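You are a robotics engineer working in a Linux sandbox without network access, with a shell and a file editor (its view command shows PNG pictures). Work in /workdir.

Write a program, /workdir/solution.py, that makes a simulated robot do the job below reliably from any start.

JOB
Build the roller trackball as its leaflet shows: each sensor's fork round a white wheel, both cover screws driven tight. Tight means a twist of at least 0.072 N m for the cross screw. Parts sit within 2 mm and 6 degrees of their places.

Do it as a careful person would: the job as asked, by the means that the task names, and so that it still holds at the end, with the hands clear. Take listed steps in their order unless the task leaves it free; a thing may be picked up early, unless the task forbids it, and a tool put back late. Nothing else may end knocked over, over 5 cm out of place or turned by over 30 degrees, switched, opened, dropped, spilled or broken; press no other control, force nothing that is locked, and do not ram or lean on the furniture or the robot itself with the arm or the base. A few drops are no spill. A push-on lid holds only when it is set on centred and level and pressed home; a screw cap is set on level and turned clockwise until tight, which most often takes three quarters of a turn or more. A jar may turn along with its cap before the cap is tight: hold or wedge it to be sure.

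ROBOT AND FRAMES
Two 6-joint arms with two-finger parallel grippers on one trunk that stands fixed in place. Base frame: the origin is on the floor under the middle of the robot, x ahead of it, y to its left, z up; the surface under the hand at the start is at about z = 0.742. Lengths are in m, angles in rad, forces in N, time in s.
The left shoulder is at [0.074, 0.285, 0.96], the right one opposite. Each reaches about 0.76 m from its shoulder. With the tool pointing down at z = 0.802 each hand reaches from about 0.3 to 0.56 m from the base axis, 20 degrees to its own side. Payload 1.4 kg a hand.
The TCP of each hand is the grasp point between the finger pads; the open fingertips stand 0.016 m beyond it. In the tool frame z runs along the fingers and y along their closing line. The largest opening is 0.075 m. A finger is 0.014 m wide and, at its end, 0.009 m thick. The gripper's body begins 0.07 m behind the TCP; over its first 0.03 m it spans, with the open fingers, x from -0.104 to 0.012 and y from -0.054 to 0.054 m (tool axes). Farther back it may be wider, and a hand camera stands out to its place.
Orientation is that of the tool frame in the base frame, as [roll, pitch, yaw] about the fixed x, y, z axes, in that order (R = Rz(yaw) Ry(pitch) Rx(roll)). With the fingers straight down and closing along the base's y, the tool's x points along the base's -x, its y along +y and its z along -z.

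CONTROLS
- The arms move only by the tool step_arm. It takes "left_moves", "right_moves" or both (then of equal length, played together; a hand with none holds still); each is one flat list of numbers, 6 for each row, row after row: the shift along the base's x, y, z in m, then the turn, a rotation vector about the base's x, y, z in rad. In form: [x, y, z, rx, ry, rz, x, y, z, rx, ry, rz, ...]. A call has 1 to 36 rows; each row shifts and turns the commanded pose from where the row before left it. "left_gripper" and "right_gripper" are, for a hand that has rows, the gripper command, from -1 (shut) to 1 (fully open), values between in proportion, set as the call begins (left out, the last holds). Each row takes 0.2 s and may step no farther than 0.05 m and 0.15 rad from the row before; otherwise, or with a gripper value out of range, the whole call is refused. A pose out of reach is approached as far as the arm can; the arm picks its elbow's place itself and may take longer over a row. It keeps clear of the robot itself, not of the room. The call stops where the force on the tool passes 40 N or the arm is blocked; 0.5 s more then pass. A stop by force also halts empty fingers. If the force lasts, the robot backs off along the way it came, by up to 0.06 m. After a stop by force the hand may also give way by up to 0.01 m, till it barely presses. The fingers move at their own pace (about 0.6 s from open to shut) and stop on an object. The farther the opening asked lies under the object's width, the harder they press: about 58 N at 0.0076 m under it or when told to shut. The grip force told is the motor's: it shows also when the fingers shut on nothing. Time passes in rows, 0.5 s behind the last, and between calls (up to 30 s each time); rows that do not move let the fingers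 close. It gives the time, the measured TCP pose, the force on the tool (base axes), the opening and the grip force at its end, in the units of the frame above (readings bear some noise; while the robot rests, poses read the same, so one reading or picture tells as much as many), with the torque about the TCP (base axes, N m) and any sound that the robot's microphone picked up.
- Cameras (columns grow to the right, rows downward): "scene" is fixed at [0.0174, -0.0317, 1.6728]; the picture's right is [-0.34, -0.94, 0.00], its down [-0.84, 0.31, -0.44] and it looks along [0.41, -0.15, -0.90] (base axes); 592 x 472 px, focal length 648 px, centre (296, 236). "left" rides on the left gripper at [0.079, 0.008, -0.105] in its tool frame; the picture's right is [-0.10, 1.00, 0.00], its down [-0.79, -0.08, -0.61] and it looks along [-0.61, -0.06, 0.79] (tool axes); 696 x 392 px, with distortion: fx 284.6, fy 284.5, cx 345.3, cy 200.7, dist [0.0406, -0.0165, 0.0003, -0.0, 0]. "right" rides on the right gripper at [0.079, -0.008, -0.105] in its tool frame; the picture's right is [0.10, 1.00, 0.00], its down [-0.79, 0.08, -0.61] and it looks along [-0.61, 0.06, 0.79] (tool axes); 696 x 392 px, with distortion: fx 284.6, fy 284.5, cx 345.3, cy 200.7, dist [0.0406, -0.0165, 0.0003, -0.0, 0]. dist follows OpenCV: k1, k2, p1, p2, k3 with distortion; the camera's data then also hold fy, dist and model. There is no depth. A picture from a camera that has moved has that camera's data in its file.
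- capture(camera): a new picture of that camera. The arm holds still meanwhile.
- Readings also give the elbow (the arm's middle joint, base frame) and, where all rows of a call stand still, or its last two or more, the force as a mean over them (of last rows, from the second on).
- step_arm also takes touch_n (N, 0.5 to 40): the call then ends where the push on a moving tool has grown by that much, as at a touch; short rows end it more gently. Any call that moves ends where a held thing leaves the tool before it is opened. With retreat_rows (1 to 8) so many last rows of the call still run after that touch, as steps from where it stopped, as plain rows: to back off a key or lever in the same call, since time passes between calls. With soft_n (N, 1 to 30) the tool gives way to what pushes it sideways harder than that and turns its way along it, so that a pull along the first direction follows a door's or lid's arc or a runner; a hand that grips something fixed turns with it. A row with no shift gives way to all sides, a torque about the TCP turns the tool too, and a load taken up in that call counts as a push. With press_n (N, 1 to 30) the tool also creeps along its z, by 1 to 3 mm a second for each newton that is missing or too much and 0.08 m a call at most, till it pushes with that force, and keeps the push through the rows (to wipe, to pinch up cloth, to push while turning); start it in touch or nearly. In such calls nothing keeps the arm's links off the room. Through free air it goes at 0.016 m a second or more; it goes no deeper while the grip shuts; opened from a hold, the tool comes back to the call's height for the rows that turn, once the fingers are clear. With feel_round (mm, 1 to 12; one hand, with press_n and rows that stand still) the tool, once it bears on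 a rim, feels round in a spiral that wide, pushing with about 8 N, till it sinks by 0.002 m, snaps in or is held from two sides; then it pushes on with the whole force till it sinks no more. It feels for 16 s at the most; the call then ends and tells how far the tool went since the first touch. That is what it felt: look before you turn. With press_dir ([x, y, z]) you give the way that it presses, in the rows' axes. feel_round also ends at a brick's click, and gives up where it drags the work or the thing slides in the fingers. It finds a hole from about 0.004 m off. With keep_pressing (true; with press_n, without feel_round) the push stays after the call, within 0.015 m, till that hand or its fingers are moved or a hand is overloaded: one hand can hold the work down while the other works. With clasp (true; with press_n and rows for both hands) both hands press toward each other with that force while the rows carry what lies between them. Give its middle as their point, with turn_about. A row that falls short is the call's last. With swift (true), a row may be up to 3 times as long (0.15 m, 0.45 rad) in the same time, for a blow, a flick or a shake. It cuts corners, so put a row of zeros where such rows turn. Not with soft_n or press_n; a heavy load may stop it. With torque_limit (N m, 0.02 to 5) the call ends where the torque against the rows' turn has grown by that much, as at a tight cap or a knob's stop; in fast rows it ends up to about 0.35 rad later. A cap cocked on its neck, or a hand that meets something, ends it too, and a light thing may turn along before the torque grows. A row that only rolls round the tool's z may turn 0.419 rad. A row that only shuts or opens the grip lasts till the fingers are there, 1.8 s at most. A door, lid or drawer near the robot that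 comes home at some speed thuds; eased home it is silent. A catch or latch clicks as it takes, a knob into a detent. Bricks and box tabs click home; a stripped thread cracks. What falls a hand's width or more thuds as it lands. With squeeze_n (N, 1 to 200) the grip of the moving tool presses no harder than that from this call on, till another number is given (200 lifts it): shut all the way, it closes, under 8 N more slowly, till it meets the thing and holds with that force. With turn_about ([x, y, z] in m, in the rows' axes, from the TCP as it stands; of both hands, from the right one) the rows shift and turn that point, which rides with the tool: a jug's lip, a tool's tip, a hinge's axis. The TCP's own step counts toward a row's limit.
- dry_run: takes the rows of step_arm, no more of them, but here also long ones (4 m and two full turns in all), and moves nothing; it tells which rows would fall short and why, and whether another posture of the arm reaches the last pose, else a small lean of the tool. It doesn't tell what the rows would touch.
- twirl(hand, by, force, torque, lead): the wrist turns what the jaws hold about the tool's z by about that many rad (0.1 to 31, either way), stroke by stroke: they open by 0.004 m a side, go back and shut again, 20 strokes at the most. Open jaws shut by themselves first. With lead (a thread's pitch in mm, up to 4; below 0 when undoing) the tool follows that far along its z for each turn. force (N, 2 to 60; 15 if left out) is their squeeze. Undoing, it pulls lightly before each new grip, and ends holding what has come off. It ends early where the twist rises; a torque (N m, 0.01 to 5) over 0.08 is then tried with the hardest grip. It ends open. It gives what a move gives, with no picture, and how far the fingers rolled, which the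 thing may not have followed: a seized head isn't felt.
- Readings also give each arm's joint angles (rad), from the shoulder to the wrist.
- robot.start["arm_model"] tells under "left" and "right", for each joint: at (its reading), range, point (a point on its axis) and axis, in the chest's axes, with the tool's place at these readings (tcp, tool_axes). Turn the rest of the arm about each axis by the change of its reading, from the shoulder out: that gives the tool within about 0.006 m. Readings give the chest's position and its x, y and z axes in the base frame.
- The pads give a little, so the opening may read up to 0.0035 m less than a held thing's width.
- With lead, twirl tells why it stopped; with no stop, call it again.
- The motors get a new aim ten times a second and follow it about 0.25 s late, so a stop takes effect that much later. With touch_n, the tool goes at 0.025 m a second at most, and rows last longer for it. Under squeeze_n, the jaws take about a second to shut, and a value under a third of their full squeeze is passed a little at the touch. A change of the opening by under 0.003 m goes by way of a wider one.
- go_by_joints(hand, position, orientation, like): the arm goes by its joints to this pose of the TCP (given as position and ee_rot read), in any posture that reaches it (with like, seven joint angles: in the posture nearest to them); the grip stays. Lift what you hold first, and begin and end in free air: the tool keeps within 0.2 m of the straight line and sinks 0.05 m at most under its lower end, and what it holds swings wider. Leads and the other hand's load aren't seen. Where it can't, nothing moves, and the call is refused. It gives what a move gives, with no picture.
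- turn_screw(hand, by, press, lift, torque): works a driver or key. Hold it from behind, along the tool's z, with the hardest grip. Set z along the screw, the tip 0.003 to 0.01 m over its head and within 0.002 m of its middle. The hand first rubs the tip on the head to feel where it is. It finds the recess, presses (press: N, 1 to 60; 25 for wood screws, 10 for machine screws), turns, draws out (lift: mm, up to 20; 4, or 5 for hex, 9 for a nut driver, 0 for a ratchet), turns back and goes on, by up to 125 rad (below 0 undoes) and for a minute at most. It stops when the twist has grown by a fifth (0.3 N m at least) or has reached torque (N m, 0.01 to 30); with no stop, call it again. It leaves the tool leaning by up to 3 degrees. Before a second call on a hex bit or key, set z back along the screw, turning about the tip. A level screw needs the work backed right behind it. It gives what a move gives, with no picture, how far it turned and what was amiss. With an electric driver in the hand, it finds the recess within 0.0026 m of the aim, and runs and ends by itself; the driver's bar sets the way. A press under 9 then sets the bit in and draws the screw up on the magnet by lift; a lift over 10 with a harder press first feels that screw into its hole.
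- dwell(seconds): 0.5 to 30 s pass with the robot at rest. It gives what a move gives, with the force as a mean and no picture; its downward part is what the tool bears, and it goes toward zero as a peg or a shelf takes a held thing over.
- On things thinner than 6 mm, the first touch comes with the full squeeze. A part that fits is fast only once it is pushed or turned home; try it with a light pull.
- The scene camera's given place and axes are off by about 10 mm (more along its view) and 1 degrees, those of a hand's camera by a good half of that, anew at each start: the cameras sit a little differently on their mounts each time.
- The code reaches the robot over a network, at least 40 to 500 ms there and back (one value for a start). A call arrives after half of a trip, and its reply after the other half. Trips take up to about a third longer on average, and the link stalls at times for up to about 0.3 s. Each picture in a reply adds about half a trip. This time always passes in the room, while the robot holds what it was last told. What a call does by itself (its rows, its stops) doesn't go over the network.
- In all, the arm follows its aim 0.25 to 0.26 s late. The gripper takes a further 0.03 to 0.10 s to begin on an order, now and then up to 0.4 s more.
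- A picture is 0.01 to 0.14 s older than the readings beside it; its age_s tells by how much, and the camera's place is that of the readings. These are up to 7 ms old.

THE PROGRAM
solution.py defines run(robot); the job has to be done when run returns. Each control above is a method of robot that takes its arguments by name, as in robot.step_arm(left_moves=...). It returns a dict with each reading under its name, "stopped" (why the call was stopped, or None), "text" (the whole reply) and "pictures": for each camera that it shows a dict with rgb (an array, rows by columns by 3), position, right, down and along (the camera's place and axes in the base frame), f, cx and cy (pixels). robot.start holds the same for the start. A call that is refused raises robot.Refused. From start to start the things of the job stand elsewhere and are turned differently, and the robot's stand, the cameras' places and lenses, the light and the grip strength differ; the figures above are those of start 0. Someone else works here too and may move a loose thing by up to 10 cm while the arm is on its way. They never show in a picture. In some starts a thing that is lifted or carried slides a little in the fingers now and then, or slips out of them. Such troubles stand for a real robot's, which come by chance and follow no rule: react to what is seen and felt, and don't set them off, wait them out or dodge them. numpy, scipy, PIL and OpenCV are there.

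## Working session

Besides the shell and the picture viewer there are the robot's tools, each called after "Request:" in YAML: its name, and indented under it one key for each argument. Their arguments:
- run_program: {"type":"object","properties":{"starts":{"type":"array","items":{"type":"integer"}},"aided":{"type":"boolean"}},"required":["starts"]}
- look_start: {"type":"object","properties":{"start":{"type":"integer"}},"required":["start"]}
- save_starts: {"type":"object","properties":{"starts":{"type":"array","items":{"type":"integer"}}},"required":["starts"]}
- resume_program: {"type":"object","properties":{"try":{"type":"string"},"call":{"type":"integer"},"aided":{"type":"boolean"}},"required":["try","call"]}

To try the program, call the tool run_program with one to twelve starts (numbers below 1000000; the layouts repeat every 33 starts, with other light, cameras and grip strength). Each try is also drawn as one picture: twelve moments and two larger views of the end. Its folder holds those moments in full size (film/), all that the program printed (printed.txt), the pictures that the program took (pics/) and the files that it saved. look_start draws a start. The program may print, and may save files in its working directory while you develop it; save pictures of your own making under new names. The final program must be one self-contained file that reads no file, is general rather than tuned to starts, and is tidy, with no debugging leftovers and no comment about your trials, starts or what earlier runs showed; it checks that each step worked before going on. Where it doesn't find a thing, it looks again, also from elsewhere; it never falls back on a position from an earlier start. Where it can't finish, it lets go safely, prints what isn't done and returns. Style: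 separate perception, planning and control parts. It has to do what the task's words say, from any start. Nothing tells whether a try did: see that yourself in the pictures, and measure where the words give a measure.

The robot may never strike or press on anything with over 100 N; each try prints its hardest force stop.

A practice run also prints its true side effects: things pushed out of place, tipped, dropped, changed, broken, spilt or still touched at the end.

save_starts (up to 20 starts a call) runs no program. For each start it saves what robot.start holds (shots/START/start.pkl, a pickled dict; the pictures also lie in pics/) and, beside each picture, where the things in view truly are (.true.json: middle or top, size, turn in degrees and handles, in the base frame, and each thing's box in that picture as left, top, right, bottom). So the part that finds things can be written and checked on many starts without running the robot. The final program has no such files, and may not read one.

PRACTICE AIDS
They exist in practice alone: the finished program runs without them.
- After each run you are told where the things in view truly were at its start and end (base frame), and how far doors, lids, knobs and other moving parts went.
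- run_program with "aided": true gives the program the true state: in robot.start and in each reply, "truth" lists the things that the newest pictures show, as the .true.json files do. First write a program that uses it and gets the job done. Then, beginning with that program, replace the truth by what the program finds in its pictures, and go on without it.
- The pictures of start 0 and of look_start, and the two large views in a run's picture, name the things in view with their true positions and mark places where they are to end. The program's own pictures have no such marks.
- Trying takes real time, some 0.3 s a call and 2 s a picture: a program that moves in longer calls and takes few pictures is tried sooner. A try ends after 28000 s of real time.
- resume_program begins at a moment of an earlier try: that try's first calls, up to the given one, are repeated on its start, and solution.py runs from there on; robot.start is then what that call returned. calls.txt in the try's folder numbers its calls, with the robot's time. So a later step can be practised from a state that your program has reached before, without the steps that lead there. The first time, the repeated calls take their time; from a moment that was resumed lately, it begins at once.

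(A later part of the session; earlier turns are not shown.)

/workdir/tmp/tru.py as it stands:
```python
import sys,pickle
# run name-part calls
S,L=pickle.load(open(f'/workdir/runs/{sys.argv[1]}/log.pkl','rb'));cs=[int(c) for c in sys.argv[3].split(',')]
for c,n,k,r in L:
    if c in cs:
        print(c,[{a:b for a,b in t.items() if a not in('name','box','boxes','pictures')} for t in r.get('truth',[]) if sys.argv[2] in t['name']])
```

```bash
cd /workdir && cat src/h_plan.py
```

```text
# ======================================================================================
# Planning
# ======================================================================================

class Trouble(Exception):
    """A step cannot go on as planned."""


class Barred(Trouble):
    """A move has been given up before it began."""


def tool_down(x, y, z, yaw=0.0, pitch=0.0):
    """A tool's pose with the fingers down; a pitch (degrees) swings them away from the camera's side."""
    return flat(x, y, yaw * DEG, z) @ turn(y=np.pi - pitch * DEG)


def lattice(xs, ys, zs, spacing):
    """Points on the faces of a box, no farther apart than a spacing (all in mm), the face at its greatest z first."""
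    axes = [np.linspace(high, low, int(abs(high - low) / spacing) + 2) for low, high in (zs, ys, xs)]
    points = np.array(list(itertools.product(*axes)))[:, ::-1]
    return points[((points == points.min(0)) | (points == points.max(0))).any(1)] * MM


@functools.lru_cache(maxsize=None)
def finger_skin(opening):
    """Points on the solid of the fingers, which is stepped and stouter than they look, at an opening in mm."""
    steps = [((-7, 6.5), 9.4, (8, 16), 3.5), ((-35, 6), 9.4, (4, 8), 3.5), ((-35, 6), 9.4, (-12, -4), 8),
             ((-55, 6), 18.2, (-20, -12.5), 7), ((-92, 6), 24.4, (-56, -33), 13)]
    return np.vstack([lattice(xs, (way * opening / 2, way * (opening / 2 + thickness)), zs, spacing)
                      for xs, thickness, zs, spacing in steps for way in (1, -1)])


@functools.lru_cache(maxsize=None)
def body_skins(name):
    """Points on a hand's body, its wrist and its camera, in the tool's frame."""
    return [lattice((-104, 12), (-54, 54), (-100, -62), 25), lattice((-100, 45), (-60, 60), (-135, -100), 40),
            lattice((-84, -4), (-40, 40), (-200, -135), 42), lattice((-94, 6), (-50, 50), (-270, -200), 75),
            lattice((54, 104), np.array([-25, 25]) + (8 if name == "left" else -8), (-130, -80), 26)]


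def hand_skin(name, opening):
    return np.vstack([finger_skin(opening), *body_skins(name)])


@functools.lru_cache(maxsize=None)
def hand_solid(name, opening):
    return Shape([(points / MM, "finger") for points in (finger_skin(opening), *body_skins(name))], 100)


@functools.lru_cache(maxsize=None)
def hand_hull(name):
    """The outermost points of a hand whose jaws are nearly shut."""
    return hand_skin(name, 10)[ConvexHull(hand_skin(name, 10)).vertices]


class Grip:
    """A way to hold a thing: the tool's pose in its frame, and its width between the pads.

    A grip with play only serves to shift a thing, which may be that much wider and may turn in the jaws.
    One that falls short has to let go of a part that much above its seat.
    """

    def __init__(self, frame, width, opening, cost=0.0, play=0.0, short=0.0):
        self.frame, self.width, self.opening, self.cost, self.play, self.short = frame, width, opening, cost, play, short


def pinch(point, depth, yaw, pitch, tilt=0.0):
    """The tool's pose that pinches a point (mm), with the fingertips reaching a depth below it."""
    along = 15 - (depth - 5 * abs(np.sin(pitch * DEG))) / np.cos(pitch * DEG)
    return spot(*point, yaw) @ turn(x=tilt * DEG) @ turn(y=np.pi - pitch * DEG) @ spot(1, 0, -along)


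def scoop(lying, point, yaw, pitch):
    """The tool's pose that pinches a point (mm) of a thing that has fallen over; at no yaw, a pitch leans the hand toward its top."""
    place = apply(lying, np.multiply(point, MM))
    tool = flat(*place[:2], np.arctan2(-lying[1, 2], -lying[0, 2]) + yaw * DEG, 0) @ turn(y=np.pi - pitch * DEG) @ spot(-2.5, 0, -13.5)
    return inverse(lying) @ shift(z=1.2 * MM - apply(tool, finger_skin(10))[:, 2].min()) @ tool


@functools.lru_cache(maxsize=None)
def grips_of(shape):
    """The grips from above on each kind of part."""
    pitches, round_about = (-10, 0, 10, 20, 30, 40), range(0, 360, 15)
    if shape in (ENCODER, IDLER):
        grips = [(pinch((0, 0, 0), 4.5, yaw, pitch, tilt), 11.6, 7, abs(tilt) / 40)
                 for yaw in (0, 180) for pitch in pitches for tilt in (-24, -12, 0, 12, 24)]
    elif shape is SENSOR:
        grips = [(pinch((0, 0, 27.9 - reach / 2), reach / 2, yaw, pitch), 16 if yaw % 180 else 9.6, 7, (11 - reach) / 5)
                 for yaw in range(0, 360, 90) for pitch in (-30, -20, *pitches) for reach in (7.5, 11)]
        grips += [(pinch((0, 0, 23.5), 4.4, yaw, pitch), 9.6, 16, 6, 9)
                  for yaw in np.arange(0, 360, 22.5) if yaw % 90 for pitch in range(-20, 50, 15)]
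        for lying, _ in RESTINGS[shape][1:]:
            grips += [(scoop(lying, (0, 0, 26), 0, 40), 9.6 if abs(lying[2, 0]) > 0.5 else 16, 10, 0, 2)]
            grips += [(scoop(lying, (0, -3.15, 13.5), yaw, pitch), 28 if yaw % 180 else 16, 10, 0, 2)
                      for yaw in range(0, 360, 90) for pitch in (-12, 5, 25)]
    elif shape is BALL:
        grips = [(pinch((0, 0, 0), 8, yaw, pitch), 50.4, 12, 0) for yaw in round_about for pitch in pitches]
    elif shape is COVER:
        grips = [(pinch((0, 0, 28.2), 3.0, yaw, pitch), 57.8, 10, 1 - np.cos(4 * yaw * DEG))
                 for yaw in round_about for pitch in pitches[:-1]]
    elif shape is SCREW:
        grips = [(pinch((0, 0, -2), 4, yaw, pitch), 9, 8, 0) for yaw in round_about for pitch in pitches]
        grips += [(scoop(RESTINGS[shape][0][0], (0, 0, -2), 0, 40), 9, 8, 0, 0, 7.5)]
        grips += [(scoop(RESTINGS[shape][0][0], (0, 0, -2), yaw, pitch), 9, 8, 0, 1) for yaw in (0, 180) for pitch in (-12, 5, 25)]
    elif shape is DRIVER:
        grips = [(pinch((-18, 0, 0), 7, 0, pitch), 26.5, 16, 0) for pitch in (-22, -15, -8, 0)]
        grips += [(pinch((along, 0, 0), depth, yaw, pitch, tilt), width, 10, 3 + abs(along + 30) / 20, 1)
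                  for along, depth, width in ((-18, 7, 26.5), (-55, 8, 32.4), (-82, 8, 32.6), (14, 5, 6.1), (45, 4, 6.1))
                  for yaw in (0, 180) for pitch in (-15, 0, 15, 30) for tilt in (0, -25, 25)]
    else:
        grips = [(spot(0, 0, 0, side) @ pinch((53.15, along, 16), 6, yaw, pitch), 5.7, 8, abs(along) / 10)
                 for side in range(0, 360, 90) for along in (-8, 0, 8) for yaw in (90, 270) for pitch in pitches[:-1]]
        grips += [(pinch((*hole, 34.5), 5.5, yaw, pitch), 14, 10, 1) for hole in SCREW_HOLES for yaw in (45, 225) for pitch in pitches[:-1]]
    grips = [Grip(frame, width * MM, (width + margin) * MM, cost, *np.multiply(more, MM)) for frame, width, margin, cost, *more in grips]
    return [grip for grip in grips
            if shape.gap(apply(grip.frame, finger_skin(round((grip.width + grip.play) / MM + 2))), 2 * MM).min() > 0.6 * MM]


# Held aslant like this, the screwdriver points at the wrist, which then stays in place while it turns the screwdriver.
DRIVING_GRIP = Grip(spot(-50, 0, 0) @ turn(y=np.pi / 2) @ turn(z=np.pi / 2) @ turn(y=-14.2 * DEG) @ spot(2, 0, 0), 30 * MM, 52 * MM)


def symmetries_of(shape):
    """The turns of a part that make no difference to how it sits."""
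    spins = [turn(x=tilt * DEG) for tilt in (-24, -12, 0, 12, 24)]
    if shape in (ENCODER, IDLER):
        return spins + [turn(z=np.pi) @ spin for spin in spins if shape is IDLER]
    return [turn(z=yaw * DEG) for yaw in range(0, 360, {BALL: 15, SCREW: 15, COVER: 180}.get(shape, 360))]


class Planner:
    """Judges poses by reach and clearance, and chooses grips and ways."""

    ROOM = 14 * MM
    HOVER = 35 * MM
    SCREW_REACH = 0.385
    PLACES = list(itertools.product(np.arange(0.26, 0.47, 0.025), np.arange(-0.385, 0.15, 0.025)))
    # The room that the fingers need round a thing on the table.
    BERTHS = {DRIVER: 24 * MM, SENSOR: 15 * MM, ENCODER: 10 * MM, IDLER: 10 * MM, SCREW: 10 * MM, BALL: 15 * MM}

    def __init__(self, world, survey):
        self.world, self.survey = world, survey
        self.barred = []

    def clearance(self, points, skipped=None, added=()):
        """For each set of points, the least distance from the table, the things on it and the wall."""
        cloud = points.reshape(-1, 3)
        cells, levels = CHART.cells(cloud), cloud[:, 2] - TABLE
        heights = self.survey.heights[cells]
        gaps = np.min([(levels - heights) * np.where(heights > 0.04, 0.35, 1), np.maximum(self.survey.margins[cells] / 3, levels - 0.045),
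                       np.minimum(cloud[:, 1] - self.survey.wall, self.ROOM)], 0)
        low = np.flatnonzero(levels < 0.09)
        for thing in [*self.world.present(), *added]:
            if not isinstance(thing.root(), Hand) and skipped not in (thing, thing.root()):
                gaps[low] = np.minimum(gaps[low], thing.shape.gap(apply(inverse(thing.where()), cloud[low]), self.ROOM))
        return gaps.reshape(points.shape[:-1]).min(-1)

    def distance_from(self, hand, points):
        """For each set of points, how far it keeps from a hand and what that holds, beyond a margin."""
        bodies = [(hand_solid(hand.name, round(hand.opening / MM)), hand.where())]
        bodies += [(thing.shape, thing.where()) for thing in self.world.present() if thing.carrier is hand]
        gaps = np.min([shape.gap(apply(inverse(frame), points.reshape(-1, 3)), 2 * self.ROOM) for shape, frame in bodies], 0)
        return gaps.reshape(points.shape[:-1]).min(-1) - self.ROOM

    def reach_cost(self, hand, joints):
        """Grows toward the joints' limits, the robot's own stand and postures found barred; infinite beyond reach."""
        read = hand.read_of(joints)
        leeway, costs = hand.chain.leeway(read), np.full(joints.shape[:-1], np.inf)
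        within = leeway > 0.06
        points = apply(hand.chain.tool_at(read[within]), np.vstack([finger_skin(75)[::40], np.vstack(body_skins(hand.name))[::2]]))
        stand = np.maximum(points[..., 0] - 0.162, points[..., 2] - 0.858).min(-1)
        costs[within] = (np.maximum(0.3 - leeway[within], 0) / 0.15) ** 2 \
            + np.where(stand > 0.006, (np.maximum(0.033 - stand, 0) / 0.014) ** 2, np.inf)
        for posture in [posture for owner, posture in self.barred if owner is hand]:
            costs += 8 * np.exp(-(np.abs(joints - posture).max(-1) / 0.25) ** 2)
        return costs

    def ease(self, hand, tools, lift=HOVER):
        """The cost of reaching each of some tool poses from a height above it; a stretched arm is less exact."""
        costs = 8 * (1 + tools[:, 2, 2])
        costs[(tools[:, 2, :3] @ hand_hull(hand.name).T).min(1) + tools[:, 2, 3] < TABLE - 2 * MM] = np.inf
        within = np.flatnonzero(np.isfinite(costs))
        joints = hand.chain.solve(tools[within])
        reach = self.reach_cost(hand, joints)
        near = np.isfinite(reach)
        reach[near] = np.maximum(reach[near], self.reach_cost(hand, hand.chain.solve(shift(z=lift) @ tools[within[near]])))
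        stretch = np.clip(1.15 - hand.read_of(joints)[:, 2], 0, 0.4) / 0.28
        costs[within] += reach + stretch ** 2 + 0.15 * joints[:, 5] ** 2
        return costs

    def room_cost(self, hand, tool, grip, thing, added=(), rise=0.0):
        """The cost of the narrow places round a hand that takes or leaves a thing."""
        cloud = np.vstack([finger_skin(round(grip.width / MM)), hand_skin(hand.name, round(grip.opening / MM))])
        room = self.clearance(apply(tool, cloud) + rise * UP, thing, added)
        return (max(6 * MM - room, 0) / (2 * MM)) ** 2 if room > (-3 if thing.carrier is hand else 0.5) * MM else np.inf

    def takings(self, thing, hands=HANDS, exact=True):
        """The (cost, hand, grip) by which a thing can be taken, or the grip that holds it now."""
        if isinstance(thing.carrier, Hand):
            grip = Grip(inverse(thing.frame), thing.grip.width, thing.grip.opening, short=thing.grip.short)
            return [] if exact and thing.grip.play else [(0.0, thing.carrier, grip)]
        grips = [grip for grip in grips_of(thing.shape) if not (exact and grip.play)]
        tools = thing.where() @ np.array([grip.frame for grip in grips])
        found = [(cost + grip.cost + self.room_cost(hand, tool, grip, thing), hand, grip)
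                 for hand in (self.world.hands[name] for name in hands)
                 for cost, tool, grip in zip(self.ease(hand, tools), tools, grips) if cost < 12]
        return [taking for taking in found if np.isfinite(taking[0])]

    def transfer(self, thing, seats, extra=0.0, lift=HOVER, hands=HANDS, exact=True):
        """The best (cost, hand, grip, seat's index) for bringing a thing to one of some seats."""
        seats = np.array(seats)
        options = [(cost, hand, grip, index) for taking, hand, grip in self.takings(thing, hands, exact)
                   for index, cost in enumerate(taking + extra + self.ease(hand, seats @ grip.frame, lift)) if cost < np.inf]
        best = (np.inf, None, None, None)
        for cost, hand, grip, index in sorted(options, key=lambda option: option[0])[:400]:
            if cost < best[0] - 0.3:
                cost += self.room_cost(hand, seats[index] @ grip.frame, grip, thing, rise=grip.short * exact)
                best = min(best, (cost, hand, grip, index), key=lambda option: option[0])
        return best

    def neighbours(self, thing):
        return [other for other in self.world.present() if other.carrier is None and other is not thing]

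    def overlaps(self, thing, poses, others, lying=np.eye(4)):
        """For level poses of a thing that lies in some way: whether it would leave bare table or take the room of other things."""
        taken = ~self.survey.bare | (self.survey.heights > 0) if others is None else footprint(others, self.BERTHS.get(others.shape, 0))
        corners, margin = apply(lying, thing.shape.corners), self.BERTHS.get(thing.shape, 0) + 5 * MM
        low, high = corners.min(0) - margin, corners.max(0) + margin
        base = np.array([(x, y, 0) for x in np.linspace(low[0], high[0], 17) for y in np.linspace(low[1], high[1], 17)])
        return taken[CHART.cells(apply(poses, base))].any(1)

    def free_poses(self, thing, others, lying=np.eye(4), places=PLACES, yaws=np.arange(0, 360, 30) * DEG):
        """The poses, of some places and yaws, at which a thing would lie on bare table and clear of some others."""
        poses = np.array([flat(*place, yaw) for place in places for yaw in yaws])
        for other in [None, *others]:
            poses = poses[~self.overlaps(thing, poses, other, lying)]
        return poses @ lying

    def landings(self, thing, others, lying, takers):
        """Free poses for a thing that lies in some way, and the least cost of going on from each by one of some (cost, hand, grip)."""
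        poses = self.free_poses(thing, others, lying)
        costs = np.array([cost + self.ease(hand, poses @ grip.frame) for cost, hand, grip in takers] + [np.full(len(poses), np.inf)])
        onward = costs.min(0) + 2 * np.linalg.norm(poses[:, :2, 3] - thing.where()[:2, 3], axis=1)
        for index in np.flatnonzero(np.isfinite(onward)):
            _, hand, grip = takers[costs[:, index].argmin()]
            onward[index] += self.room_cost(hand, poses[index] @ grip.frame, grip, thing)
        return poses, onward

    def relay(self, thing, seats, reserved=()):
        """Where to set a part down so that it can be taken anew by a grip that suits one of some seats, and the cost from there on."""
        others, usual, present = [*self.neighbours(thing), *reserved], RESTINGS[thing.shape][0][0], resting_of(thing)
        pairs, takers = list(itertools.product(self.world.hands.values(), grips_of(thing.shape))), []
        for hand, grip in pairs:
            costs = grip.cost + self.ease(hand, seats @ grip.frame)
            for index in np.argsort(costs)[:6] if not grip.play else ():
                if costs[index] < 8:
                    room = 0 if reserved else self.room_cost(hand, seats[index] @ grip.frame, grip, thing, rise=grip.short)
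                    takers.append((costs[index] + room, hand, grip))
        poses, onward = self.landings(thing, others, usual, sorted(takers, key=lambda taker: taker[0])[:150 if thing.shape is SCREW else 40])
        if present is not usual:
            # The hand cannot quite stand up what has fallen over: it sets it down leaning, or first turns it where it can.
            leans = [resting(thing.shape, turn(x * DEG, y * DEG)) for x, y in ((12, 0), (-12, 0), (0, 12), (0, -12))]
            turned, further = self.landings(thing, others, present, [(25, hand, grip) for hand, grip in pairs if grip.play and grip.frame[2, 2] < -0.6])
            poses = np.concatenate([poses @ inverse(usual) @ lean for lean in leans] + [turned])
            onward = np.r_[np.tile(onward, len(leans)), further]
        if not np.isfinite(onward).any():
            raise Trouble(f"no place to regrip the {thing.name}")
        return poses[np.isfinite(onward)], onward[np.isfinite(onward)]

    def fitting_costs(self, thing, seat, fitted, moves):
        """The cost of bringing a part to its seat among fitted ones, for each of some moves of the housing."""
        costs = np.full(len(moves), np.inf)
        takings = sorted(self.takings(thing), key=lambda taking: taking[0])
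        for name in HANDS:
            hand, options = self.world.hands[name], []
            for cost, _, grip in [taking for taking in takings if taking[1] is hand][:16]:
                for symmetry in symmetries_of(thing.shape):
                    tool = seat @ symmetry @ grip.frame
                    options.append((cost + self.room_cost(hand, tool, grip, thing, fitted), tool))
            for cost, tool in sorted(options, key=lambda option: option[0])[:30]:
                open_to_gain = cost < costs
                costs[open_to_gain] = np.minimum(costs[open_to_gain], cost + self.ease(hand, moves[open_to_gain] @ tool))
        return costs

    def stations(self, housing, groups):
        """Poses for the housing, its own first; what the job costs at each; and what stands in the way there.

        Groups are (parts, seats).
        """
        here, others = housing.where(), self.neighbours(housing)
        places = [here[:2, 3], *itertools.product(np.arange(0.27, 0.42, 0.02), np.arange(-0.3, 0.0, 0.02))]
        poses = np.array([here @ turn(z=k * np.pi / 2) for k in range(4)] + list(self.free_poses(
            housing, [other for other in others if other.shape not in (SENSOR, COVER)], np.eye(4), places, yaw_of(here) + np.arange(0, 360, 15) * DEG)))
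        crowded = np.array([self.overlaps(housing, poses, other) for other in others])
        crowded[[other.shape is not DRIVER for other in others], :4] = False
        costs = (np.maximum(self.screw_reach(poses) - self.SCREW_REACH, 0) / 0.016) ** 2 \
            + (np.maximum(0.31 - poses[:, 0, 3], 0) / 0.022) ** 2 + [8 if other.shape is SENSOR else 12 for other in others] @ crowded
        kept = np.r_[0, 1 + np.argsort(costs[1:])[:500]]
        poses, costs = poses[kept], costs[kept]
        obstacles = [[other for other, flag in zip(others, flags) if flag and other.shape is not DRIVER] for flags in crowded.T[kept]]
        fitted, moves = [], poses @ inverse(here)
        for parts, seats in groups:
            fitted += [Thing("fitted", parts[0].shape, seat, housing) for seat in seats]
            table = [[np.minimum(self.fitting_costs(part, here @ seat, [other for other in fitted if other.frame is not seat], moves),
                                 8 if part.shape is SENSOR else 50) for seat in seats] for part in parts]
            costs += np.min([sum(row[index] for row, index in zip(table, order))
                             for order in itertools.permutations(range(len(seats)), len(parts))], 0)
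        return poses, costs, obstacles

    def screw_reach(self, poses):
        """How far the farther screw is from the right arm's base, for poses of the housing."""
        holes = apply(poses, np.c_[SCREW_HOLES, (0, 0)] * MM)
        return np.linalg.norm((holes - self.world.hands["right"].chain.base)[..., :2], axis=-1).max(-1)

    def vantages(self, place):
        """Hands and their poses, the best first, for close looks at a place from different sides."""
        sights = [(x, z, yaw, pitch) for x in (0, 35, 70) for z in (60, 95, 130) for yaw in range(0, 360, 30)
                  for pitch in (-10, 10, 30)]
        tools = np.array([tool_down(*place, yaw, pitch) @ spot(-x, 0, -z) for x, z, yaw, pitch in sights])
        options = [(cost + z / 25 + x / 70 + 0.5 * (hand.name == "left"), hand, tool) for hand in self.world.hands.values()
                   for cost, tool, (x, z, _, _) in zip(self.ease(hand, tools, 0), tools, sights) if cost < np.inf]
        taken = []
        for _, hand, tool in sorted(options, key=lambda option: option[0]):
            sight = unit((tool @ hand.mount)[:3, 3] - place)
            past_stand = place[0] + sight[0] / sight[2] * (0.87 - place[2]) > min(0.175, place[0])
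            if past_stand and all(sight @ other < np.cos(25 * DEG) for other in taken) \
                    and self.clearance(apply(tool, hand_skin(hand.name, 75))) > 0.9 * self.ROOM:
                taken.append(sight)
                yield hand, tool

    def side_views(self, thing, tip, drop):
        """Poses, the best first, from which the free hand sees the tip of a held thing and the housing under it."""
        holder, hand, housing = thing.carrier, self.world.other(thing.carrier), self.world.things["housing"]
        target = apply(holder.where(), tip)
        marks = apply(thing.where(), thing.shape.points)
        marks = marks[np.linalg.norm(marks - target, axis=1) < 0.06]
        marks = marks[::1 + len(marks) // 60]
        eyes = np.array([target + rotation((0, 0, bearing * DEG)) @ rotation((0, -rise * DEG, 0)) @ [distance, 0, 0]
                         for bearing in range(0, 360, 20) for rise in (27, 36, 46, 56) for distance in (0.16, 0.19, 0.225, 0.27)])
        across = np.linalg.norm(np.cross(unit(eyes - target), unit(apply(holder.where(), holder.mount[:3, 3]) - target)), axis=1)
        clear = np.array([np.mean(holder.shape().cast(eye, unit(points - eye))[0] > np.linalg.norm(points - eye, axis=1))
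                          for points in [apply(inverse(holder.where()), marks)] for eye in apply(inverse(holder.where()), eyes)])
        blur = np.linalg.norm(eyes - target, axis=1) / 0.04 / np.maximum(across * clear, 0.01)
        turns = np.array([(turn(z=yaw * DEG) @ turn(x=tilt * DEG) @ tool_down(0, 0, 0, 0, pitch) @ hand.mount)[:3, :3]
                          for yaw in range(0, 360, 20) for pitch in (-15, 5, 25) for tilt in (-25, 0, 25)])
        aims = np.einsum("tij,ei->etj", turns, unit(target - eyes))
        eye, way = np.nonzero((aims[..., 2] > 0.72) & (blur[:, None] < 25))
        cameras = np.tile(np.eye(4), (len(eye), 1, 1))
        cameras[:, :3, :3], cameras[:, :3, 3] = turns[way], eyes[eye]
        tools, view = cameras @ inverse(hand.mount), View(hand, hand.first_picture)
        costs = blur[eye] + self.reach_cost(hand, hand.chain.solve(tools))
        for points, weight in ((marks, 20), (apply(housing.where(), housing.shape.points[::40]), 6)):
            costs += weight * (1 - view.takes_in((points - eyes[eye, None]) @ turns[way]).mean(1))
        wrists = apply(tools, hand.chain.wrist[None])[:, 0]
        apart = wrists - apply(holder.where(), holder.chain.wrist)
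        costs += (np.maximum(0.22 - np.linalg.norm(apart[:, :2], axis=1), 0) / 0.02) ** 2
        costs[apart[:, 1] / hand.chain.base[1] < 0.25] = np.inf
        for index in np.argsort(costs)[:min(1500, np.sum(costs < 35))]:
            cloud = apply(tools[index], hand_skin(hand.name, 75))
            if costs[index] < np.inf and self.clearance(cloud) > 0.9 * self.ROOM \
                    and self.distance_from(holder, np.vstack([cloud, cloud + drop * UP])) > 0.9 * self.ROOM:
                costs[np.linalg.norm(wrists - wrists[index], axis=1) < 0.03] = np.inf
                yield tools[index]

    def lifted(self, hand, joints, height):
        """Joint angles that raise the tool, drawing it in toward the shoulder where the reach needs it."""
        tool = hand.chain.tool_at(joints)
        inward = unit((hand.chain.base - tool[:3, 3]) * [1, 1, 0])
        ways = [(1, 0), (1, 0.4), (1, 0.8), (1, 1.4), (0.5, 0.7), (0.5, 1.4), (0.2, 0.6), (0, 0)]
        tries = hand.chain.solve(np.array([pose(height * (up * UP + share * inward)) @ tool for up, share in ways]))
        return tries[(np.minimum(self.reach_cost(hand, tries), 50) + [0, 0.5, 1, 1.5, 4, 5, 8, 12]
                      + 100 * (hand.chain.leeway(hand.read_of(tries)) < 0)).argmin()]

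    def driving(self, hand, tip, place):
        """The tool's pose, at the start of half a turn, that has a held driver's tip at a place and the wrist over it."""
        outward, axis = unit((place - hand.chain.base) * [1, 1, 0]), unit(tip - hand.chain.wrist)
        upright = tool_down(0, 0, 0, np.arctan2(outward[1], outward[0]) / DEG + 90) \
            @ turn(*np.cross(axis, UP) / np.sinc(np.arccos(axis[2]) / np.pi))
        tools = np.array([pose(place) @ turn(*np.cross(outward, UP) * lean * DEG) @ upright @ pose(-tip) for lean in np.arange(0, 4, 0.5)])
        leeway = hand.chain.leeway(hand.read_of(hand.chain.solve(tools)))
        return tools[np.minimum(leeway, 0.09).argmax()]

    def ways(self, hand, goal):
        """Lists of joint angles to pass through, the best first, from where a hand is to a goal and clear of everything."""
        if hand.chain.leeway(hand.read_of(goal)) < -0.02:
            return []
        start, opening = hand.joints(), round(hand.opening / MM)
        cloud = [hand_skin(hand.name, opening)[::2]]
        cloud += [apply(thing.frame, thing.shape.points[::1 + len(thing.shape.points) // 150])
                  for thing in self.world.present() if thing.carrier is hand]
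        home = hand.chain.solve(pose(hand.chain.base) @ turn(z=(start[0] + goal[0]) / 2) @ tool_down(0.29, 0, 0.93))
        home[5] = (start[5] + goal[5]) / 2
        found = []
        for height, detour in itertools.chain(itertools.product((0, 0.03, 0.06, 0.1), [[]]), [(0.04, [home])]):
            stations = [start, self.lifted(hand, start, height), *detour, self.lifted(hand, goal, height), goal] \
                if height else [start, goal]
            path = np.vstack([np.linspace(a, b, 3 + int(np.abs(b - a).max() / 0.06)) for a, b in zip(stations, stations[1:])])
            swept = apply(hand.chain.tool_at(path), np.vstack(cloud))
            room = np.minimum(self.clearance(swept), self.distance_from(self.world.other(hand), swept))
            allowed = min(room[0], room[-1], self.ROOM)
            if room.min() > min(allowed, 2 * MM) - MM:
                found.append((20 * height + len(detour) + np.maximum(allowed - room, 0).max() / (2 * MM)
                              + 3 * np.isinf(self.reach_cost(hand, path[2:-1])).any(), stations[1:]))
        return [stations for _, stations in sorted(found, key=lambda way: way[0])]
```

```bash
cd /workdir && grep -E '^(!!|==|   in )' runs/047_start169/trace.txt | cut -c1-130; grep STROKE runs/047_start169/trace.txt | sed 's/  */ /g' | cut -c1-230 | sed -n '1,14p'; grep -E '^(!!|==|   in )' runs/047_start172/trace.txt | cut -c1-130 | head -36
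```

```text
== 0 find the parts (call 0, t 0, real 0)
== 1 place the housing (call 40, t 86, real 282)
== 2 fit the encoder rollers (call 40, t 86, real 342)
== 3 fit the idler roller (call 107, t 226, real 629)
== 4 fit the sensors (call 134, t 282, real 742)
!! #149 fit the sensors: PRACTICE DROP of sensor 1 at [ 504. -187.  779.]
   in fit_sensors > fit_all > fit_one_of > run > travel > follow
== 5 set the ball in (call 214, t 443, real 1015)
== 6 put the cover on (call 245, t 497, real 1112)
== 7 put the screws in (call 273, t 556, real 1262)
!! #321 put the screws in: right hand out of reach, approached as far as the arm can: row 7 (row 7: the arm would meet the other a
   in fit_all > fit_one_of > run > enter > land > follow > follow > send
== 8 drive the screws tight (call 380, t 771, real 1704)
!! #762 drive the screws tight: the screw 1 does not come tight
   in drive_screws > run
 #431 STROKE False aimed [1.2 0.6 6.5] -1[-0.9 -1.1 0.5] -2[-0.8 -1.5 -1.1] 18[-0.1 -1.2 -1.2] 26[ 0.2 -1.3 -1.2] 19[ 0.5 -0.9 -1.3] 20[-0. -0.7 -1.6] 16[ 0.1 -0.8 -1.8] 22[-0.1 -2.3 -2.2] -8[ 0.4 -0.8 -1. ] head [-41. 41. 53.] op
 #442 STROKE False aimed [0.7 2. 6.1] 1[-1.2 -0.6 0.2] -2[-0.8 -1.5 -2.2] 23[-0.7 -1.1 -1.4] 19[ 0.1 -0.9 -1.4] 22[ 0.3 -0.5 -1.5] 18[ 0.1 -0.6 -2.4] -9[ 0.4 0.1 -1.6] head [-41. 41. 53.] open 28.8 [(0.784, -69.0), (0.785, -151.0)
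 #455 STROKE False aimed [1.1 0.3 7.1] 1[-0.6 -1.7 -0.2] 1[-1.1 -1.4 -1.7] 19[-0.3 -1. -1.7] 21[-0. -0.7 -1.7] 20[ 0.3 -0.7 -1.8] 19[ 0.1 -0.6 -2.5] -4[ 0.3 0.4 -1.4] head [-41. 41. 53.] open 28.8 [(0.784, -158.0), (0.785, -151.0)
 #471 STROKE False aimed [2.4 3.5 6.7] 1[0.2 1.6 0.8] -1[-0.2 0.9 -0.1] 23[1.8 0.5 0.9] 20[2.2 0.1 0.9] 21[ 2.3 -0.8 0.8] 23[ 1.7 -2.1 0.2] 24[ 0.8 -2.6 0.1] 22[-0.4 -3.4 -0. ] -6[-0.2 -3.3 1.1] head [-41. 41. 52.8] open 28.8 [(0.
 #479 STROKE False aimed [1.2 1.9 5. ] -4[-0.7 -0.6 -0.6] -3[-0.9 -1.9 -2.1] 18[-0.5 -1.2 -2.2] -5[-0.5 -0.6 -1.8] head [-41. 41. 52.8] open 28.8 [(0.784, 20.0), (0.785, -151.0)]
 #489 STROKE False aimed [0.1 1.1 7.9] -3[-2.3 -1.5 -0.4] -4[-1.9 -1.2 -2. ] 22[-0.7 -0.9 -2.1] 21[-0.1 -0.5 -2.1] 14[-0. -0.1 -2.3] -5[ 0.1 0.5 -1.8] head [-41. 41. 52.8] open 28.8 [(0.783, -41.0), (0.785, -151.0)]
 #508 STROKE False aimed [1.8 0.9 6.7] -4[-0.9 -1.1 -0.3] -2[-0.8 -1.3 -2.7] -4[-0.2 -0.8 -1.6] head [-41. 41. 52.8] open 28.8 [(0.783, -41.0), (0.785, -151.0)]
 #520 STROKE False aimed [1.6 1.5 7. ] 2[-1. -0.5 0.3] 1[-0.9 -1.1 -2.7] 0[-0.3 -0.9 -1.6] head [-41. 41. 52.8] open 28.8 [(0.783, -41.0), (0.785, -151.0)]
 #527 STROKE False aimed [1.7 0.2 7.1] 1[-0.4 -1.9 0.3] 2[-0.9 -1.5 -2.6] 2[-0.6 -0.3 -1.5] head [-41. 41. 52.8] open 28.8 [(0.783, -41.0), (0.785, -151.0)]
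 #534 STROKE False aimed [2.1 2.1 6.8] -3[ 0.3 -0.4 0.3] -1[-0.4 -1.2 -3. ] 0[ 0.2 -1.1 -1.7] head [-41. 41. 52.8] open 28.8 [(0.783, -41.0), (0.785, -151.0)]
 #544 STROKE False aimed [-0.1 0.5 6.9] -0[-2.3 -1.2 0.5] -1[-1.6 -0.5 -2.5] -0[-1. 0.1 -1.4] head [-41. 41. 52.8] open 28.8 [(0.783, -40.0), (0.785, -151.0)]
 #564 STROKE False aimed [1.6 0.8 7.2] -5[-1.2 -1.6 -0.5] -3[-1.2 -1.4 -2.9] -3[-1. -0.7 -1.8] head [-41. 41. 52.8] open 28.8 [(0.783, -41.0), (0.785, -151.0)]
 #572 STROKE False aimed [1.1 2.1 7. ] -3[-1.7 0.1 0.9] -4[-0.9 -1.8 -2.9] -2[-0.9 -1.2 -1.9] head [-41. 41. 52.8] open 28.8 [(0.783, -40.0), (0.785, -151.0)]
 #579 STROKE False aimed [1.4 0.4 7.1] -3[-1.1 -2.1 -0.4] -3[-1.3 -1.6 -3. ] -2[-1. -1.1 -2. ] head [-41. 41. 52.8] open 28.8 [(0.783, -40.0), (0.785, -151.0)]
== 0 find the parts (call 0, t 0, real 0)
== 1 place the housing (call 42, t 95, real 284)
== 2 fit the encoder rollers (call 64, t 148, real 429)
== 3 fit the idler roller (call 132, t 281, real 705)
== 4 fit the sensors (call 167, t 349, real 824)
!! #182 fit the sensors: PRACTICE DROP of sensor 1 at [358.  -7. 784.]
   in fit_sensors > fit_all > fit_one_of > run > travel > follow
!! #298 fit the sensors: there is no room or reach to move the sensor 1
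   in fit_sensors > fit_all > fit_one_of > feasible
!! #345 fit the sensors: there is no room or reach to move the sensor 1
   in fit_sensors > fit_all > fit_one_of > feasible
!! #403 fit the sensors: there is no room or reach to move the sensor 1
   in fit_sensors > fit_all > fit_one_of > feasible
!! #465 fit the sensors: there is no room or reach to move the sensor 1
   in fit_sensors > fit_all > fit_one_of > feasible
== 5 set the ball in (call 573, t 1217, real 2495)
!! #583 set the ball in: the ball is not where it was expected
   in fit_all > fit_one_of > take
== 6 put the cover on (call 615, t 1296, real 2628)
== 7 put the screws in (call 647, t 1358, real 2741)
!! #744 put the screws in: right hand out of reach, approached as far as the arm can: row 7 (row 7: joint 4 at its end (1 is at th
   in fit_all > fit_one_of > run > enter > slide > follow > follow > send
!! #747 put the screws in: no place to regrip the screw 1
   in fit_all > fit_one_of > regrip > relay
!! #747 put the screws in: no place to regrip the screw 1
   in fit_all > fit_one_of > regrip > relay
!! #749 put the screws in: no place to regrip the screw 1
   in fit_all > fit_one_of > regrip > relay
!! #749 put the screws in: no place to regrip the screw 1
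   in fit_all > fit_one_of > regrip > relay
!! #749 put the screws in: no place to regrip the screw 1
   in fit_all > fit_one_of > regrip > relay
!! #749 put the screws in: no place to regrip the screw 1
   in fit_all > fit_one_of > regrip > relay
!! #749 put the screws in: no place to regrip the screw 1
   in fit_all > fit_one_of > regrip > relay
```

```bash
cd /workdir && awk '/^== 7/{f=1} f' runs/047_start172/trace.txt | grep -v -E 'obs (screwdriver|rest|housing) ok' | sed 's/  */ /g' | cut -c1-120 | sed -n '1,100p' | awk 'NR>30'; python tmp/tru.py 047_start172 "screw 1" 684,690,696,700,705,710,715,720,725,730,735,742,746 | cut -c1-110
```

```text
 #683 r move1 err [1.3 0.9 1.4 0.1 -0.3 -0.2] at [362.7 -58.1 824.5]
 #684 r move1 err [-2.3 -2.3 1.8 -0.6 0.7 -0.1] at [359.5 -60.8 826.5]
 #685 r move1 err [-0.2 -0.0 2.9 -0.2 0.1 -0.2] at [362. -58.4 828.2]
 #686 r move1 err [0.7 0.9 0.3 0.2 -0.2 -0.2] at [364. -56.7 827.9]
 #687 r move1 err [-0.6 0.2 3.2 -0.2 -0.0 -0.4] at [363. -57.3 831.5]
 #688 r move1 err [0.9 1.5 1.7 0.3 -0.3 -0.4] at [365.2 -55.1 832.8]
 #689 r move1 err [1.4 1.8 2.7 0.2 -0.3 -0.2] at [366.3 -54.3 836. ]
 #690 r move1 err [-0.2 0.1 2.8 -0.2 0.1 -0.2] at [365.4 -55.1 839.3]
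 #691 r move1 err [1.8 1.4 1.5 0.2 -0.5 -0.2] at [368.4 -53.1 840.4]
 #692 r move1 err [0.1 0.4 3.9 -0.1 -0.1 -0.5] at [366.9 -53.6 844.8]
 #693 r move10 err [0.1 0.5 4.4 -0.1 -0.0 0.1] at [360.2 -60.4 816.5]
 #694 r move6 err [1.5 1.0 0.3 0.0 -0.0 -0.0] at [361.8 -59.5 845.7]
 #695 held screw 2 1.21 n49 -> [0.1 -0.0 0.1 -0.1 -0.6 0.0]
 #696 r move7 err [-1.0 0.5 -1.1 -0.1 0.1 0.2] at [360.2 -60.4 818.9]
 #698 r move1 err [-0.3 0.7 -0.3 -0.1 -0.2 -0.3] at [360.5 -60.2 819.1]
 #699 r move1 err [0.6 -0.0 0.7 -0.1 -0.2 -0.2] at [361.1 -60.7 820.1]
 #700 r move1 err [0.2 0.8 0.3 0.0 -0.3 -0.1] at [360.9 -59.7 820.3]
 #701 r move1 err [2.0 1.3 1.4 0.2 -0.5 -0.1] at [362.5 -58.9 821.9]
 #702 r move1 err [-1.0 -0.3 2.0 -0.1 0.4 -0.1] at [360. -60. 824.2]
 #703 r move1 err [-0.5 0.1 0.6 -0.1 -0.0 -0.5] at [361.2 -59.2 824.5]
 #704 r move10 err [-0.3 -0.4 4.2 -0.2 -0.1 0.0] at [358.8 -61.8 816.2]
 #705 r move6 err [1.4 1.2 0.7 0.0 0.1 -0.0] at [360.3 -60.6 846.4]
 #706 held screw 2 1.24 n49 -> [-0.0 -0.0 0.0 -0.2 -0.1 0.0]
 #707 r move7 err [-1.4 1.0 -1.7 -0.4 0.3 0.1] at [360.7 -59.4 818.3]
 #709 r move1 err [0.3 0.0 0.2 -0.0 -0.1 0.1] at [362.1 -60.2 819.6]
 #710 r move10 err [-0.1 -0.6 1.3 -0.1 0.2 -0.1] at [361.1 -61.7 813.3]
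 #711 r move6 push err [0.1 -0.0 1.2 -0.1 0.2 -0.0] at [361.2 -61.8 805.9]
 release screw 2 at [-41.7 41.7 53.2 1.1 0.6 -104.7]
 #712 jaws 0.017 -> 16.6 0.0N
 #713 r move9 err [1.1 1.6 1.3 0.0 -0.0 0.1] at [362.1 -60. 842.4]
 seats screw 2: 0.54 n24 | 0.68 n32
 take screw 1 right tool z [0.14, -0.1, -0.99] x [0.81, -0.56, 0.17]
 #716 r move15 err [2.1 2.1 2.6 0.4 -1.1 -0.1] at [506.8 -14.9 815.3]
 #718 r move9 err [-1.0 -0.6 -2.4 -0.5 -0.2 -0.3] at [503.7 -17.6 775.4]
 #720 r move1 err [-0.2 0.4 0.8 -0.1 -0.3 -0.4] at [504.1 -16.3 778.4]
 #721 r move1 err [-0.2 0.2 0.9 -0.4 -0.4 -0.1] at [504.2 -16.5 778.5]
 #722 r move1 err [0.1 -0.1 0.8 -0.4 -0.4 -0.1] at [504.6 -16.8 778.4]
 #723 r move1 err [-0.4 0.4 0.5 -0.1 -0.2 -0.2] at [503.7 -16.1 778.6]
 #724 r move1 err [0.1 -0.3 0.8 -0.5 -0.4 -0.1] at [504.6 -17. 778.4]
 #725 r move1 err [-0.0 0.1 0.5 -0.1 -0.2 0.0] at [504.2 -16.4 778.6]
 #726 r move1 err [-0.0 -0.7 -1.1 -0.3 -0.2 0.0] at [504.4 -17.4 776.5]
 #727 r move1 err [0.4 -0.4 0.7 -0.3 -0.4 0.0] at [504.7 -17. 778.3]
 #728 r move1 err [0.2 -1.0 -0.5 -0.2 -0.2 -0.2] at [504.3 -17.4 777.4]
 #729 r move1 err [2.3 1.4 0.4 0.2 -0.6 -0.2] at [506.7 -15.3 777.6]
 #730 r move1 err [0.9 -0.5 0.1 -0.0 -0.2 0.0] at [505.4 -17.2 777.3]
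 #731 r move1 err [0.3 -0.4 1.0 -0.4 -0.6 -0.1] at [504.6 -16.8 778.5]
 #732 r move1 err [0.4 -0.5 0.8 -0.4 -0.4 -0.2] at [504.7 -16.9 778.3]
 #733 r move1 err [0.8 -0.8 0.6 -0.2 -0.2 -0.0] at [504.9 -17. 778.4]
 #734 r move1 err [0.5 -0.9 0.6 -0.2 -0.3 -0.2] at [504.7 -17.2 778.4]
 #735 r move1 err [0.7 -1.0 0.6 -0.3 -0.3 -0.2] at [504.8 -17.3 778.5]
 #736 r move1 err [0.6 -0.8 0.6 -0.3 -0.3 -0.2] at [504.7 -17. 778.5]
 #737 r move1 err [0.7 -1.0 0.5 -0.3 -0.3 -0.1] at [504.8 -17.3 778.5]
 #738 r move1 err [0.3 -0.3 0.6 -0.3 -0.2 -0.0] at [504.4 -16.5 778.5]
 #739 jaws 0 -> 7.4 56.3N
 #740 r move9 err [0.7 1.1 3.2 0.1 -0.3 0.0] at [505.3 -15.6 816.7]
 #742 r move23 err [-0.7 -1.4 -2.1 -0.7 0.9 -0.6] at [256. -14. 844.1]
 #743 held screw 1 0.96 n40 -> [1.2 0.2 0.4 18.1 -6.3 -0.0]
#744 SHORT ['row 7 (row 7: joint 4 at its end (1 is at the shoulder); short by 0.006 m and 0.035 rad)']
!! #744 put the screws in: right hand out of reach, approached as far as the arm can: row 7 (row 7: joint 4 at its end (
 in fit_all > fit_one_of > run > enter > slide > follow > follow > send
 #745 r move8 err [-0.2 -4.8 -3.5 -0.2 1.0 0.3] at [221. -74.8 872.1]
#746 go_by_joints: None {'time': 1541.5}
 #747 jaws None -> 7.4 56.0N
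!! #747 put the screws in: no place to regrip the screw 1
 in fit_all > fit_one_of > regrip > relay
!! #747 put the screws in: no place to regrip the screw 1
 in fit_all > fit_one_of > regrip > relay
 #749 r move16 err [-1.1 -1.5 -1.8 -0.2 -0.2 0.1] at [ 258.9 -341.5 978.2]
!! #749 put the screws in: no place to regrip the screw 1
 in fit_all > fit_one_of > regrip > relay
684 []
690 []
696 []
700 []
705 []
710 []
715 []
720 []
725 []
730 []
735 []
742 []
746 []
```

```bash
cd /workdir && cat src/i_arm.py
```

```text
# ======================================================================================
# Control
# ======================================================================================

def eased(count):
    """Shares of a way, from just after its start to its end, that begin and end gently."""
    return (1 - np.cos(np.pi * np.arange(1, count + 1) / count)) / 2


class Arm:
    """Moves one soft arm: it leads each joint by its friction, and learns that friction as it goes."""

    STIFFNESS = np.array([80, 80, 80, 10, 10, 10])
    BANDS = np.array([9.5, 26.5, 16.5, 15.5, 14, 13.8]) * 1e-3
    CENTRES = np.array([0, -4, -2.5, -2, 0, 0]) * 1e-3
    SCATTER = np.array([2.0, 3.0, 3.5, 3.0, 2.0, 2.0]) * 1e-3
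    WEIGHTS = {HOUSING: 6.9, COVER: 1.5, DRIVER: 1.0}

    def __init__(self, robot, world, name):
        self.robot, self.world, self.name = robot, world, name
        self.hand, self.chain = world.hands[name], world.hands[name].chain
        self.command = self.chain.tool_at(self.hand.read)
        self.adrift = False
        self.friction = np.c_[self.CENTRES, self.BANDS]
        self.friction_spread = np.array([np.diag([3e-3, 0.2 * band]) ** 2 for band in self.BANDS])

    def call(self, control, **arguments):
        """Runs one of the robot's controls and takes in its readings."""
        try:
            reply = getattr(self.robot, control)(**arguments)
        except self.robot.Refused as refusal:
            raise Trouble(str(refusal)) from None
        for hand in self.world.hands.values():
            hand.note(reply)
        return reply

    def held(self):
        return next((thing for thing in self.world.things.values() if thing.carrier is self.hand), None)

    def let_drift(self):
        """Notes that the robot has moved the commanded pose by itself."""
        self.command, self.adrift = self.chain.tool_at(self.hand.read), True

    def send(self, commands, **options):
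        """Commands a row of joint readings, as steps of the tool; the robot takes these to four decimals."""
        rows = []
        for goal in self.chain.tool_at(np.clip(commands, *self.chain.limits.T)):
            gap = gap_between(self.command, goal)
            for left in range(int(max(np.linalg.norm(gap[:3]) / 0.049, np.linalg.norm(gap[3:]) / 0.147)) + 1, 0, -1):
                rows.append((gap_between(self.command, goal) / left).round(4))
                self.command = moved_by(self.command, rows[-1])
        for first in range(0, len(rows), 36):
            reply = self.call("step_arm", **{self.name + "_moves": np.concatenate(rows[first:first + 36]).tolist()}, **options)
            reason = reply["stopped"] or next((f"{key}: {reply[key]}" for key in reply if "out of reach" in key), None)
            if reason:
                self.let_drift()
                raise Trouble(reason)

    def lead(self, path):
        """For a path of true joint angles: the commands, and at its end the readings, ways of moving and slack command."""
        at, reads = self.hand.read, self.hand.read_of(np.array(path))
        ways, commands = np.zeros(6), []
        for read, load, (centre, band) in zip(reads, self.bearing(reads), self.friction.T + self.loaded(reads)):
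            moving = np.abs(read - at) > 4e-4
            ways, at = np.where(moving, np.sign(read - at), ways), np.where(moving, read, at)
            commands.append(at + centre + load + ways * band)
        return commands, at, ways, at + centre

    def pressing(self, force, joints, point=np.zeros(3)):
        """The lead that makes a point of the tool press down with a force, at one set of joint angles or many."""
        tools, points, axes = self.chain.forward(joints)
        return -force * np.cross(axes, apply(tools, point[None]) - points)[..., 2] / self.STIFFNESS

    def follow(self, path, push=0.0, opening=None):
        """Takes the joints along a path of true angles, pushes down at its end, and leaves them slack."""
        commands, at, ways, slack = self.lead(path)
        load = self.bearing(at)
        if push:
            commands += [commands[-1] + share * (self.pressing(push, at) - load) for share in (0.5, 1)]
        self.send(commands + [commands[-1]] * 2 + [slack if push else slack + load], **self.jaws(opening))
        if not push and not self.adrift:
            self.learn(ways, at - self.hand.read)

    def bearing(self, reads):
        """The lead that each joint needs to bear the weight of the held thing."""
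        thing = self.held()
        return self.pressing(-self.WEIGHTS.get(thing.shape, 0), reads, thing.frame[:3, 3]) if thing else np.zeros_like(reads)

    def loaded(self, reads):
        """How the arm's weight shifts and widens the friction of the shoulder and the elbow."""
        tools, points, axes = self.chain.forward(reads)
        masses = np.stack([points[:, 2], points[:, 3], tools[:, :3] @ [-0.03, 0, -0.1, 1]], 1)
        loads = np.zeros((len(reads), 1, 6))
        for joint, usual in ((1, 0.8), (2, 0.4)):
            loads[:, 0, joint] = np.abs(np.cross(axes[:, joint, None], masses - points[:, joint, None])[..., 2] @ [1, 0.8, 1]) - usual
        return loads * [[-6e-3], [26e-3]]

    def learn(self, ways, lags):
        for joint in np.flatnonzero(ways):
            slope = np.array([1, ways[joint]])
            spread = self.friction_spread[joint] + np.diag([1.0e-3, 0.5e-3]) ** 2
            gain = spread @ slope / (slope @ spread @ slope + self.SCATTER[joint] ** 2)
            self.friction[joint] += gain * np.clip(lags[joint], -8e-3, 8e-3)
            self.friction_spread[joint] = spread - np.outer(gain, slope @ spread)
        usual, leeway = np.c_[self.CENTRES, self.BANDS], np.c_[2 * self.SCATTER, 0.4 * self.BANDS]
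        self.friction = np.clip(self.friction, usual - leeway, usual + leeway)

    def jaws(self, opening):
        return {} if opening is None else {self.name + "_gripper": float(np.clip(opening / 0.0375 - 1, -1, 1))}

    def set_jaws(self, opening, **options):
        self.send([self.chain.solve(self.command)] * 2, **self.jaws(opening), **options)

    def grasp(self, grip):
        """Shuts the jaws; they open again unless they meet the width of the grip."""
        self.set_jaws(0, squeeze_n=200)
        if -4.5 * MM < self.hand.opening - grip.width < 2 * MM + grip.play:
            return True
        self.set_jaws(grip.opening)
        return False

    def course(self, stations):
        """A path by the joints through some stations."""
        stations = np.array([self.hand.joints(), *stations])
        places = self.chain.tool_at(stations)[:, :3, 3]
        rows = np.maximum(np.linalg.norm(np.diff(places, axis=0), axis=1) / 0.026,
                          np.abs(np.diff(stations, axis=0)).max(1) / 0.085) + 0.1
        marks = np.r_[0, np.cumsum(rows)]
        shares = eased(int(marks[-1]) + 3) * marks[-1]
        return list(np.array([np.interp(shares, marks, column) for column in stations.T]).T)

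    def outline(self, path, count):
        """A few long rows that stand for a path in a dry run."""
        commands = np.clip(self.lead(path)[0], *self.chain.limits.T)
        tools = [self.command, *self.chain.tool_at(commands[np.unique(np.linspace(0, len(path) - 1, count).astype(int))])]
        return [gap_between(start, end) for start, end in zip(tools, tools[1:])]

    def line(self, goals, pace, start=None):
        """Joint angles along straight lines through some poses of the tool."""
        poses = [self.hand.where() if start is None else start]
        for goal in goals:
            gap = gap_between(poses[-1], goal)
            count = int(max(np.linalg.norm(gap[:3]) / pace, np.linalg.norm(gap[3:]) / (8 * pace))) + 2
            poses += [moved_by(poses[-1], gap * share) for share in eased(count)]
        path = self.chain.solve(np.array(poses[1:]))
        if self.chain.leeway(self.hand.read_of(path)).min() < -0.02:
            raise Barred(f"the {self.name} hand cannot reach that far")
        return list(path)

    def slide(self, *goals, pace=6 * MM, push=0.0):
        self.follow(self.line(goals, pace), push)

    def rise(self, height, pace=6 * MM):
        self.slide(shift(z=height) @ self.hand.where(), pace=pace)

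    def resync(self):
        """Makes the commanded pose known again; the hand has to be in free air."""
        tool = self.chain.tool_at(self.hand.read)
        self.call("go_by_joints", hand=self.name, position=tool[:3, 3].tolist(),
                  orientation=Rotation.from_matrix(tool[:3, :3]).as_euler("xyz").tolist())
        self.command, self.adrift = tool, False
        self.set_jaws(None)

    def misfit(self, goal, point, size):
        """The weighted error at a point of the tool, and how each joint changes it."""
        tool, weights = self.hand.where(), np.array([1, 1, 1, 0.6 * size, 0.6 * size, size])
        slopes = adjoint(pose(-tool[:3, :3] @ point)) @ self.chain.jacobian(self.hand.joints())
        return weights * gap_between(tool @ pose(point), goal @ pose(point)), weights[:, None] * slopes

    def trim(self, goal, point, size, tolerance, landing=False):
        """Works off a small error with as few joints as will do, and returns whether nothing blocks the tool.

        For a landing, the shoulder is left to finish it.
        """
        errors = []
        for patience in np.arange(1, 6, 0.16):
            error, slopes = self.misfit(goal, point, size)
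            if landing:
                along = np.outer(unit(slopes[:, 1]), unit(slopes[:, 1]))
                error, slopes = error - along @ error, slopes - 0.75 * along @ slopes
            errors.append(error)
            if np.linalg.norm(error) < tolerance * patience:
                return True
            if len(errors) > 3 and np.min(errors[-3:] @ unit(error)) > 3 * MM:
                break
            steps = [np.linalg.lstsq(slopes * used, error, rcond=1e-3)[0]
                     for used in itertools.product((0, 1), (0,) if landing else (0, 1), *[(0, 1)] * 4) if any(used)]
            scatter = (0.6 * self.SCATTER * np.linalg.norm(slopes, axis=0)) ** 2
            step = min(steps, key=lambda step: np.sum((error - slopes @ step) ** 2) + scatter @ (np.abs(step) > 1e-9)
                       + (8 * MM) ** 2 * step @ step)
            self.follow([self.hand.joints() + step])
        return False

    def poised(self, goal, height):
        """The pose from which the shoulder alone brings the tool down by a height to a goal."""
        joints = self.chain.solve(goal)
        joints[1] += height / self.chain.jacobian(joints)[2, 1]
        return self.chain.tool_at(joints)

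    def dip(self, goal, point):
        """Joint angles by which the shoulder alone takes a point of the tool to its height at a goal."""
        error, slopes = self.misfit(goal, point, 0)
        return [self.hand.joints() + np.eye(6)[1] * share * error[2] / slopes[2, 1] for share in (*eased(5), 1)]

    def land(self, goal, point, depth, push):
        """Lowers the tool by the shoulder alone to the height of a goal, then straight on by a depth."""
        path = self.dip(goal, point)
        rim = self.chain.tool_at(path[-1])
        self.follow(path + self.line([shift(z=-depth) @ rim], 1.5 * MM, rim), push)

    def orbit(self, point, angles, pitch=0.0):
        """Joint angles that turn the tool about the line from its wrist to a point, and lower it as along a thread."""
        start, axis = self.hand.where() @ pose(point), unit(point - self.chain.wrist)
        return self.chain.solve(np.array([shift(z=-pitch * angle / (2 * np.pi)) @ start @ turn(*angle * axis) @ pose(-point)
                                          for angle in angles]))

    def half_turn(self, point, force, pitch):
        """The commands that press a point of the tool down (three rows), then take the tool half a turn round it."""
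        path = self.orbit(point, np.r_[0, 0, np.linspace(0, np.pi, 25)], pitch) + [0, 1e-3, 0, 0, 0, 0]
        return self.lead(path)[0] + self.pressing(force, path, point) * np.r_[0.5, np.ones(len(path) - 1)][:, None]

    def view(self):
        return View(self.hand, Picture(self.robot.capture(camera=self.name)["pictures"][self.name], self.hand.gain))
```

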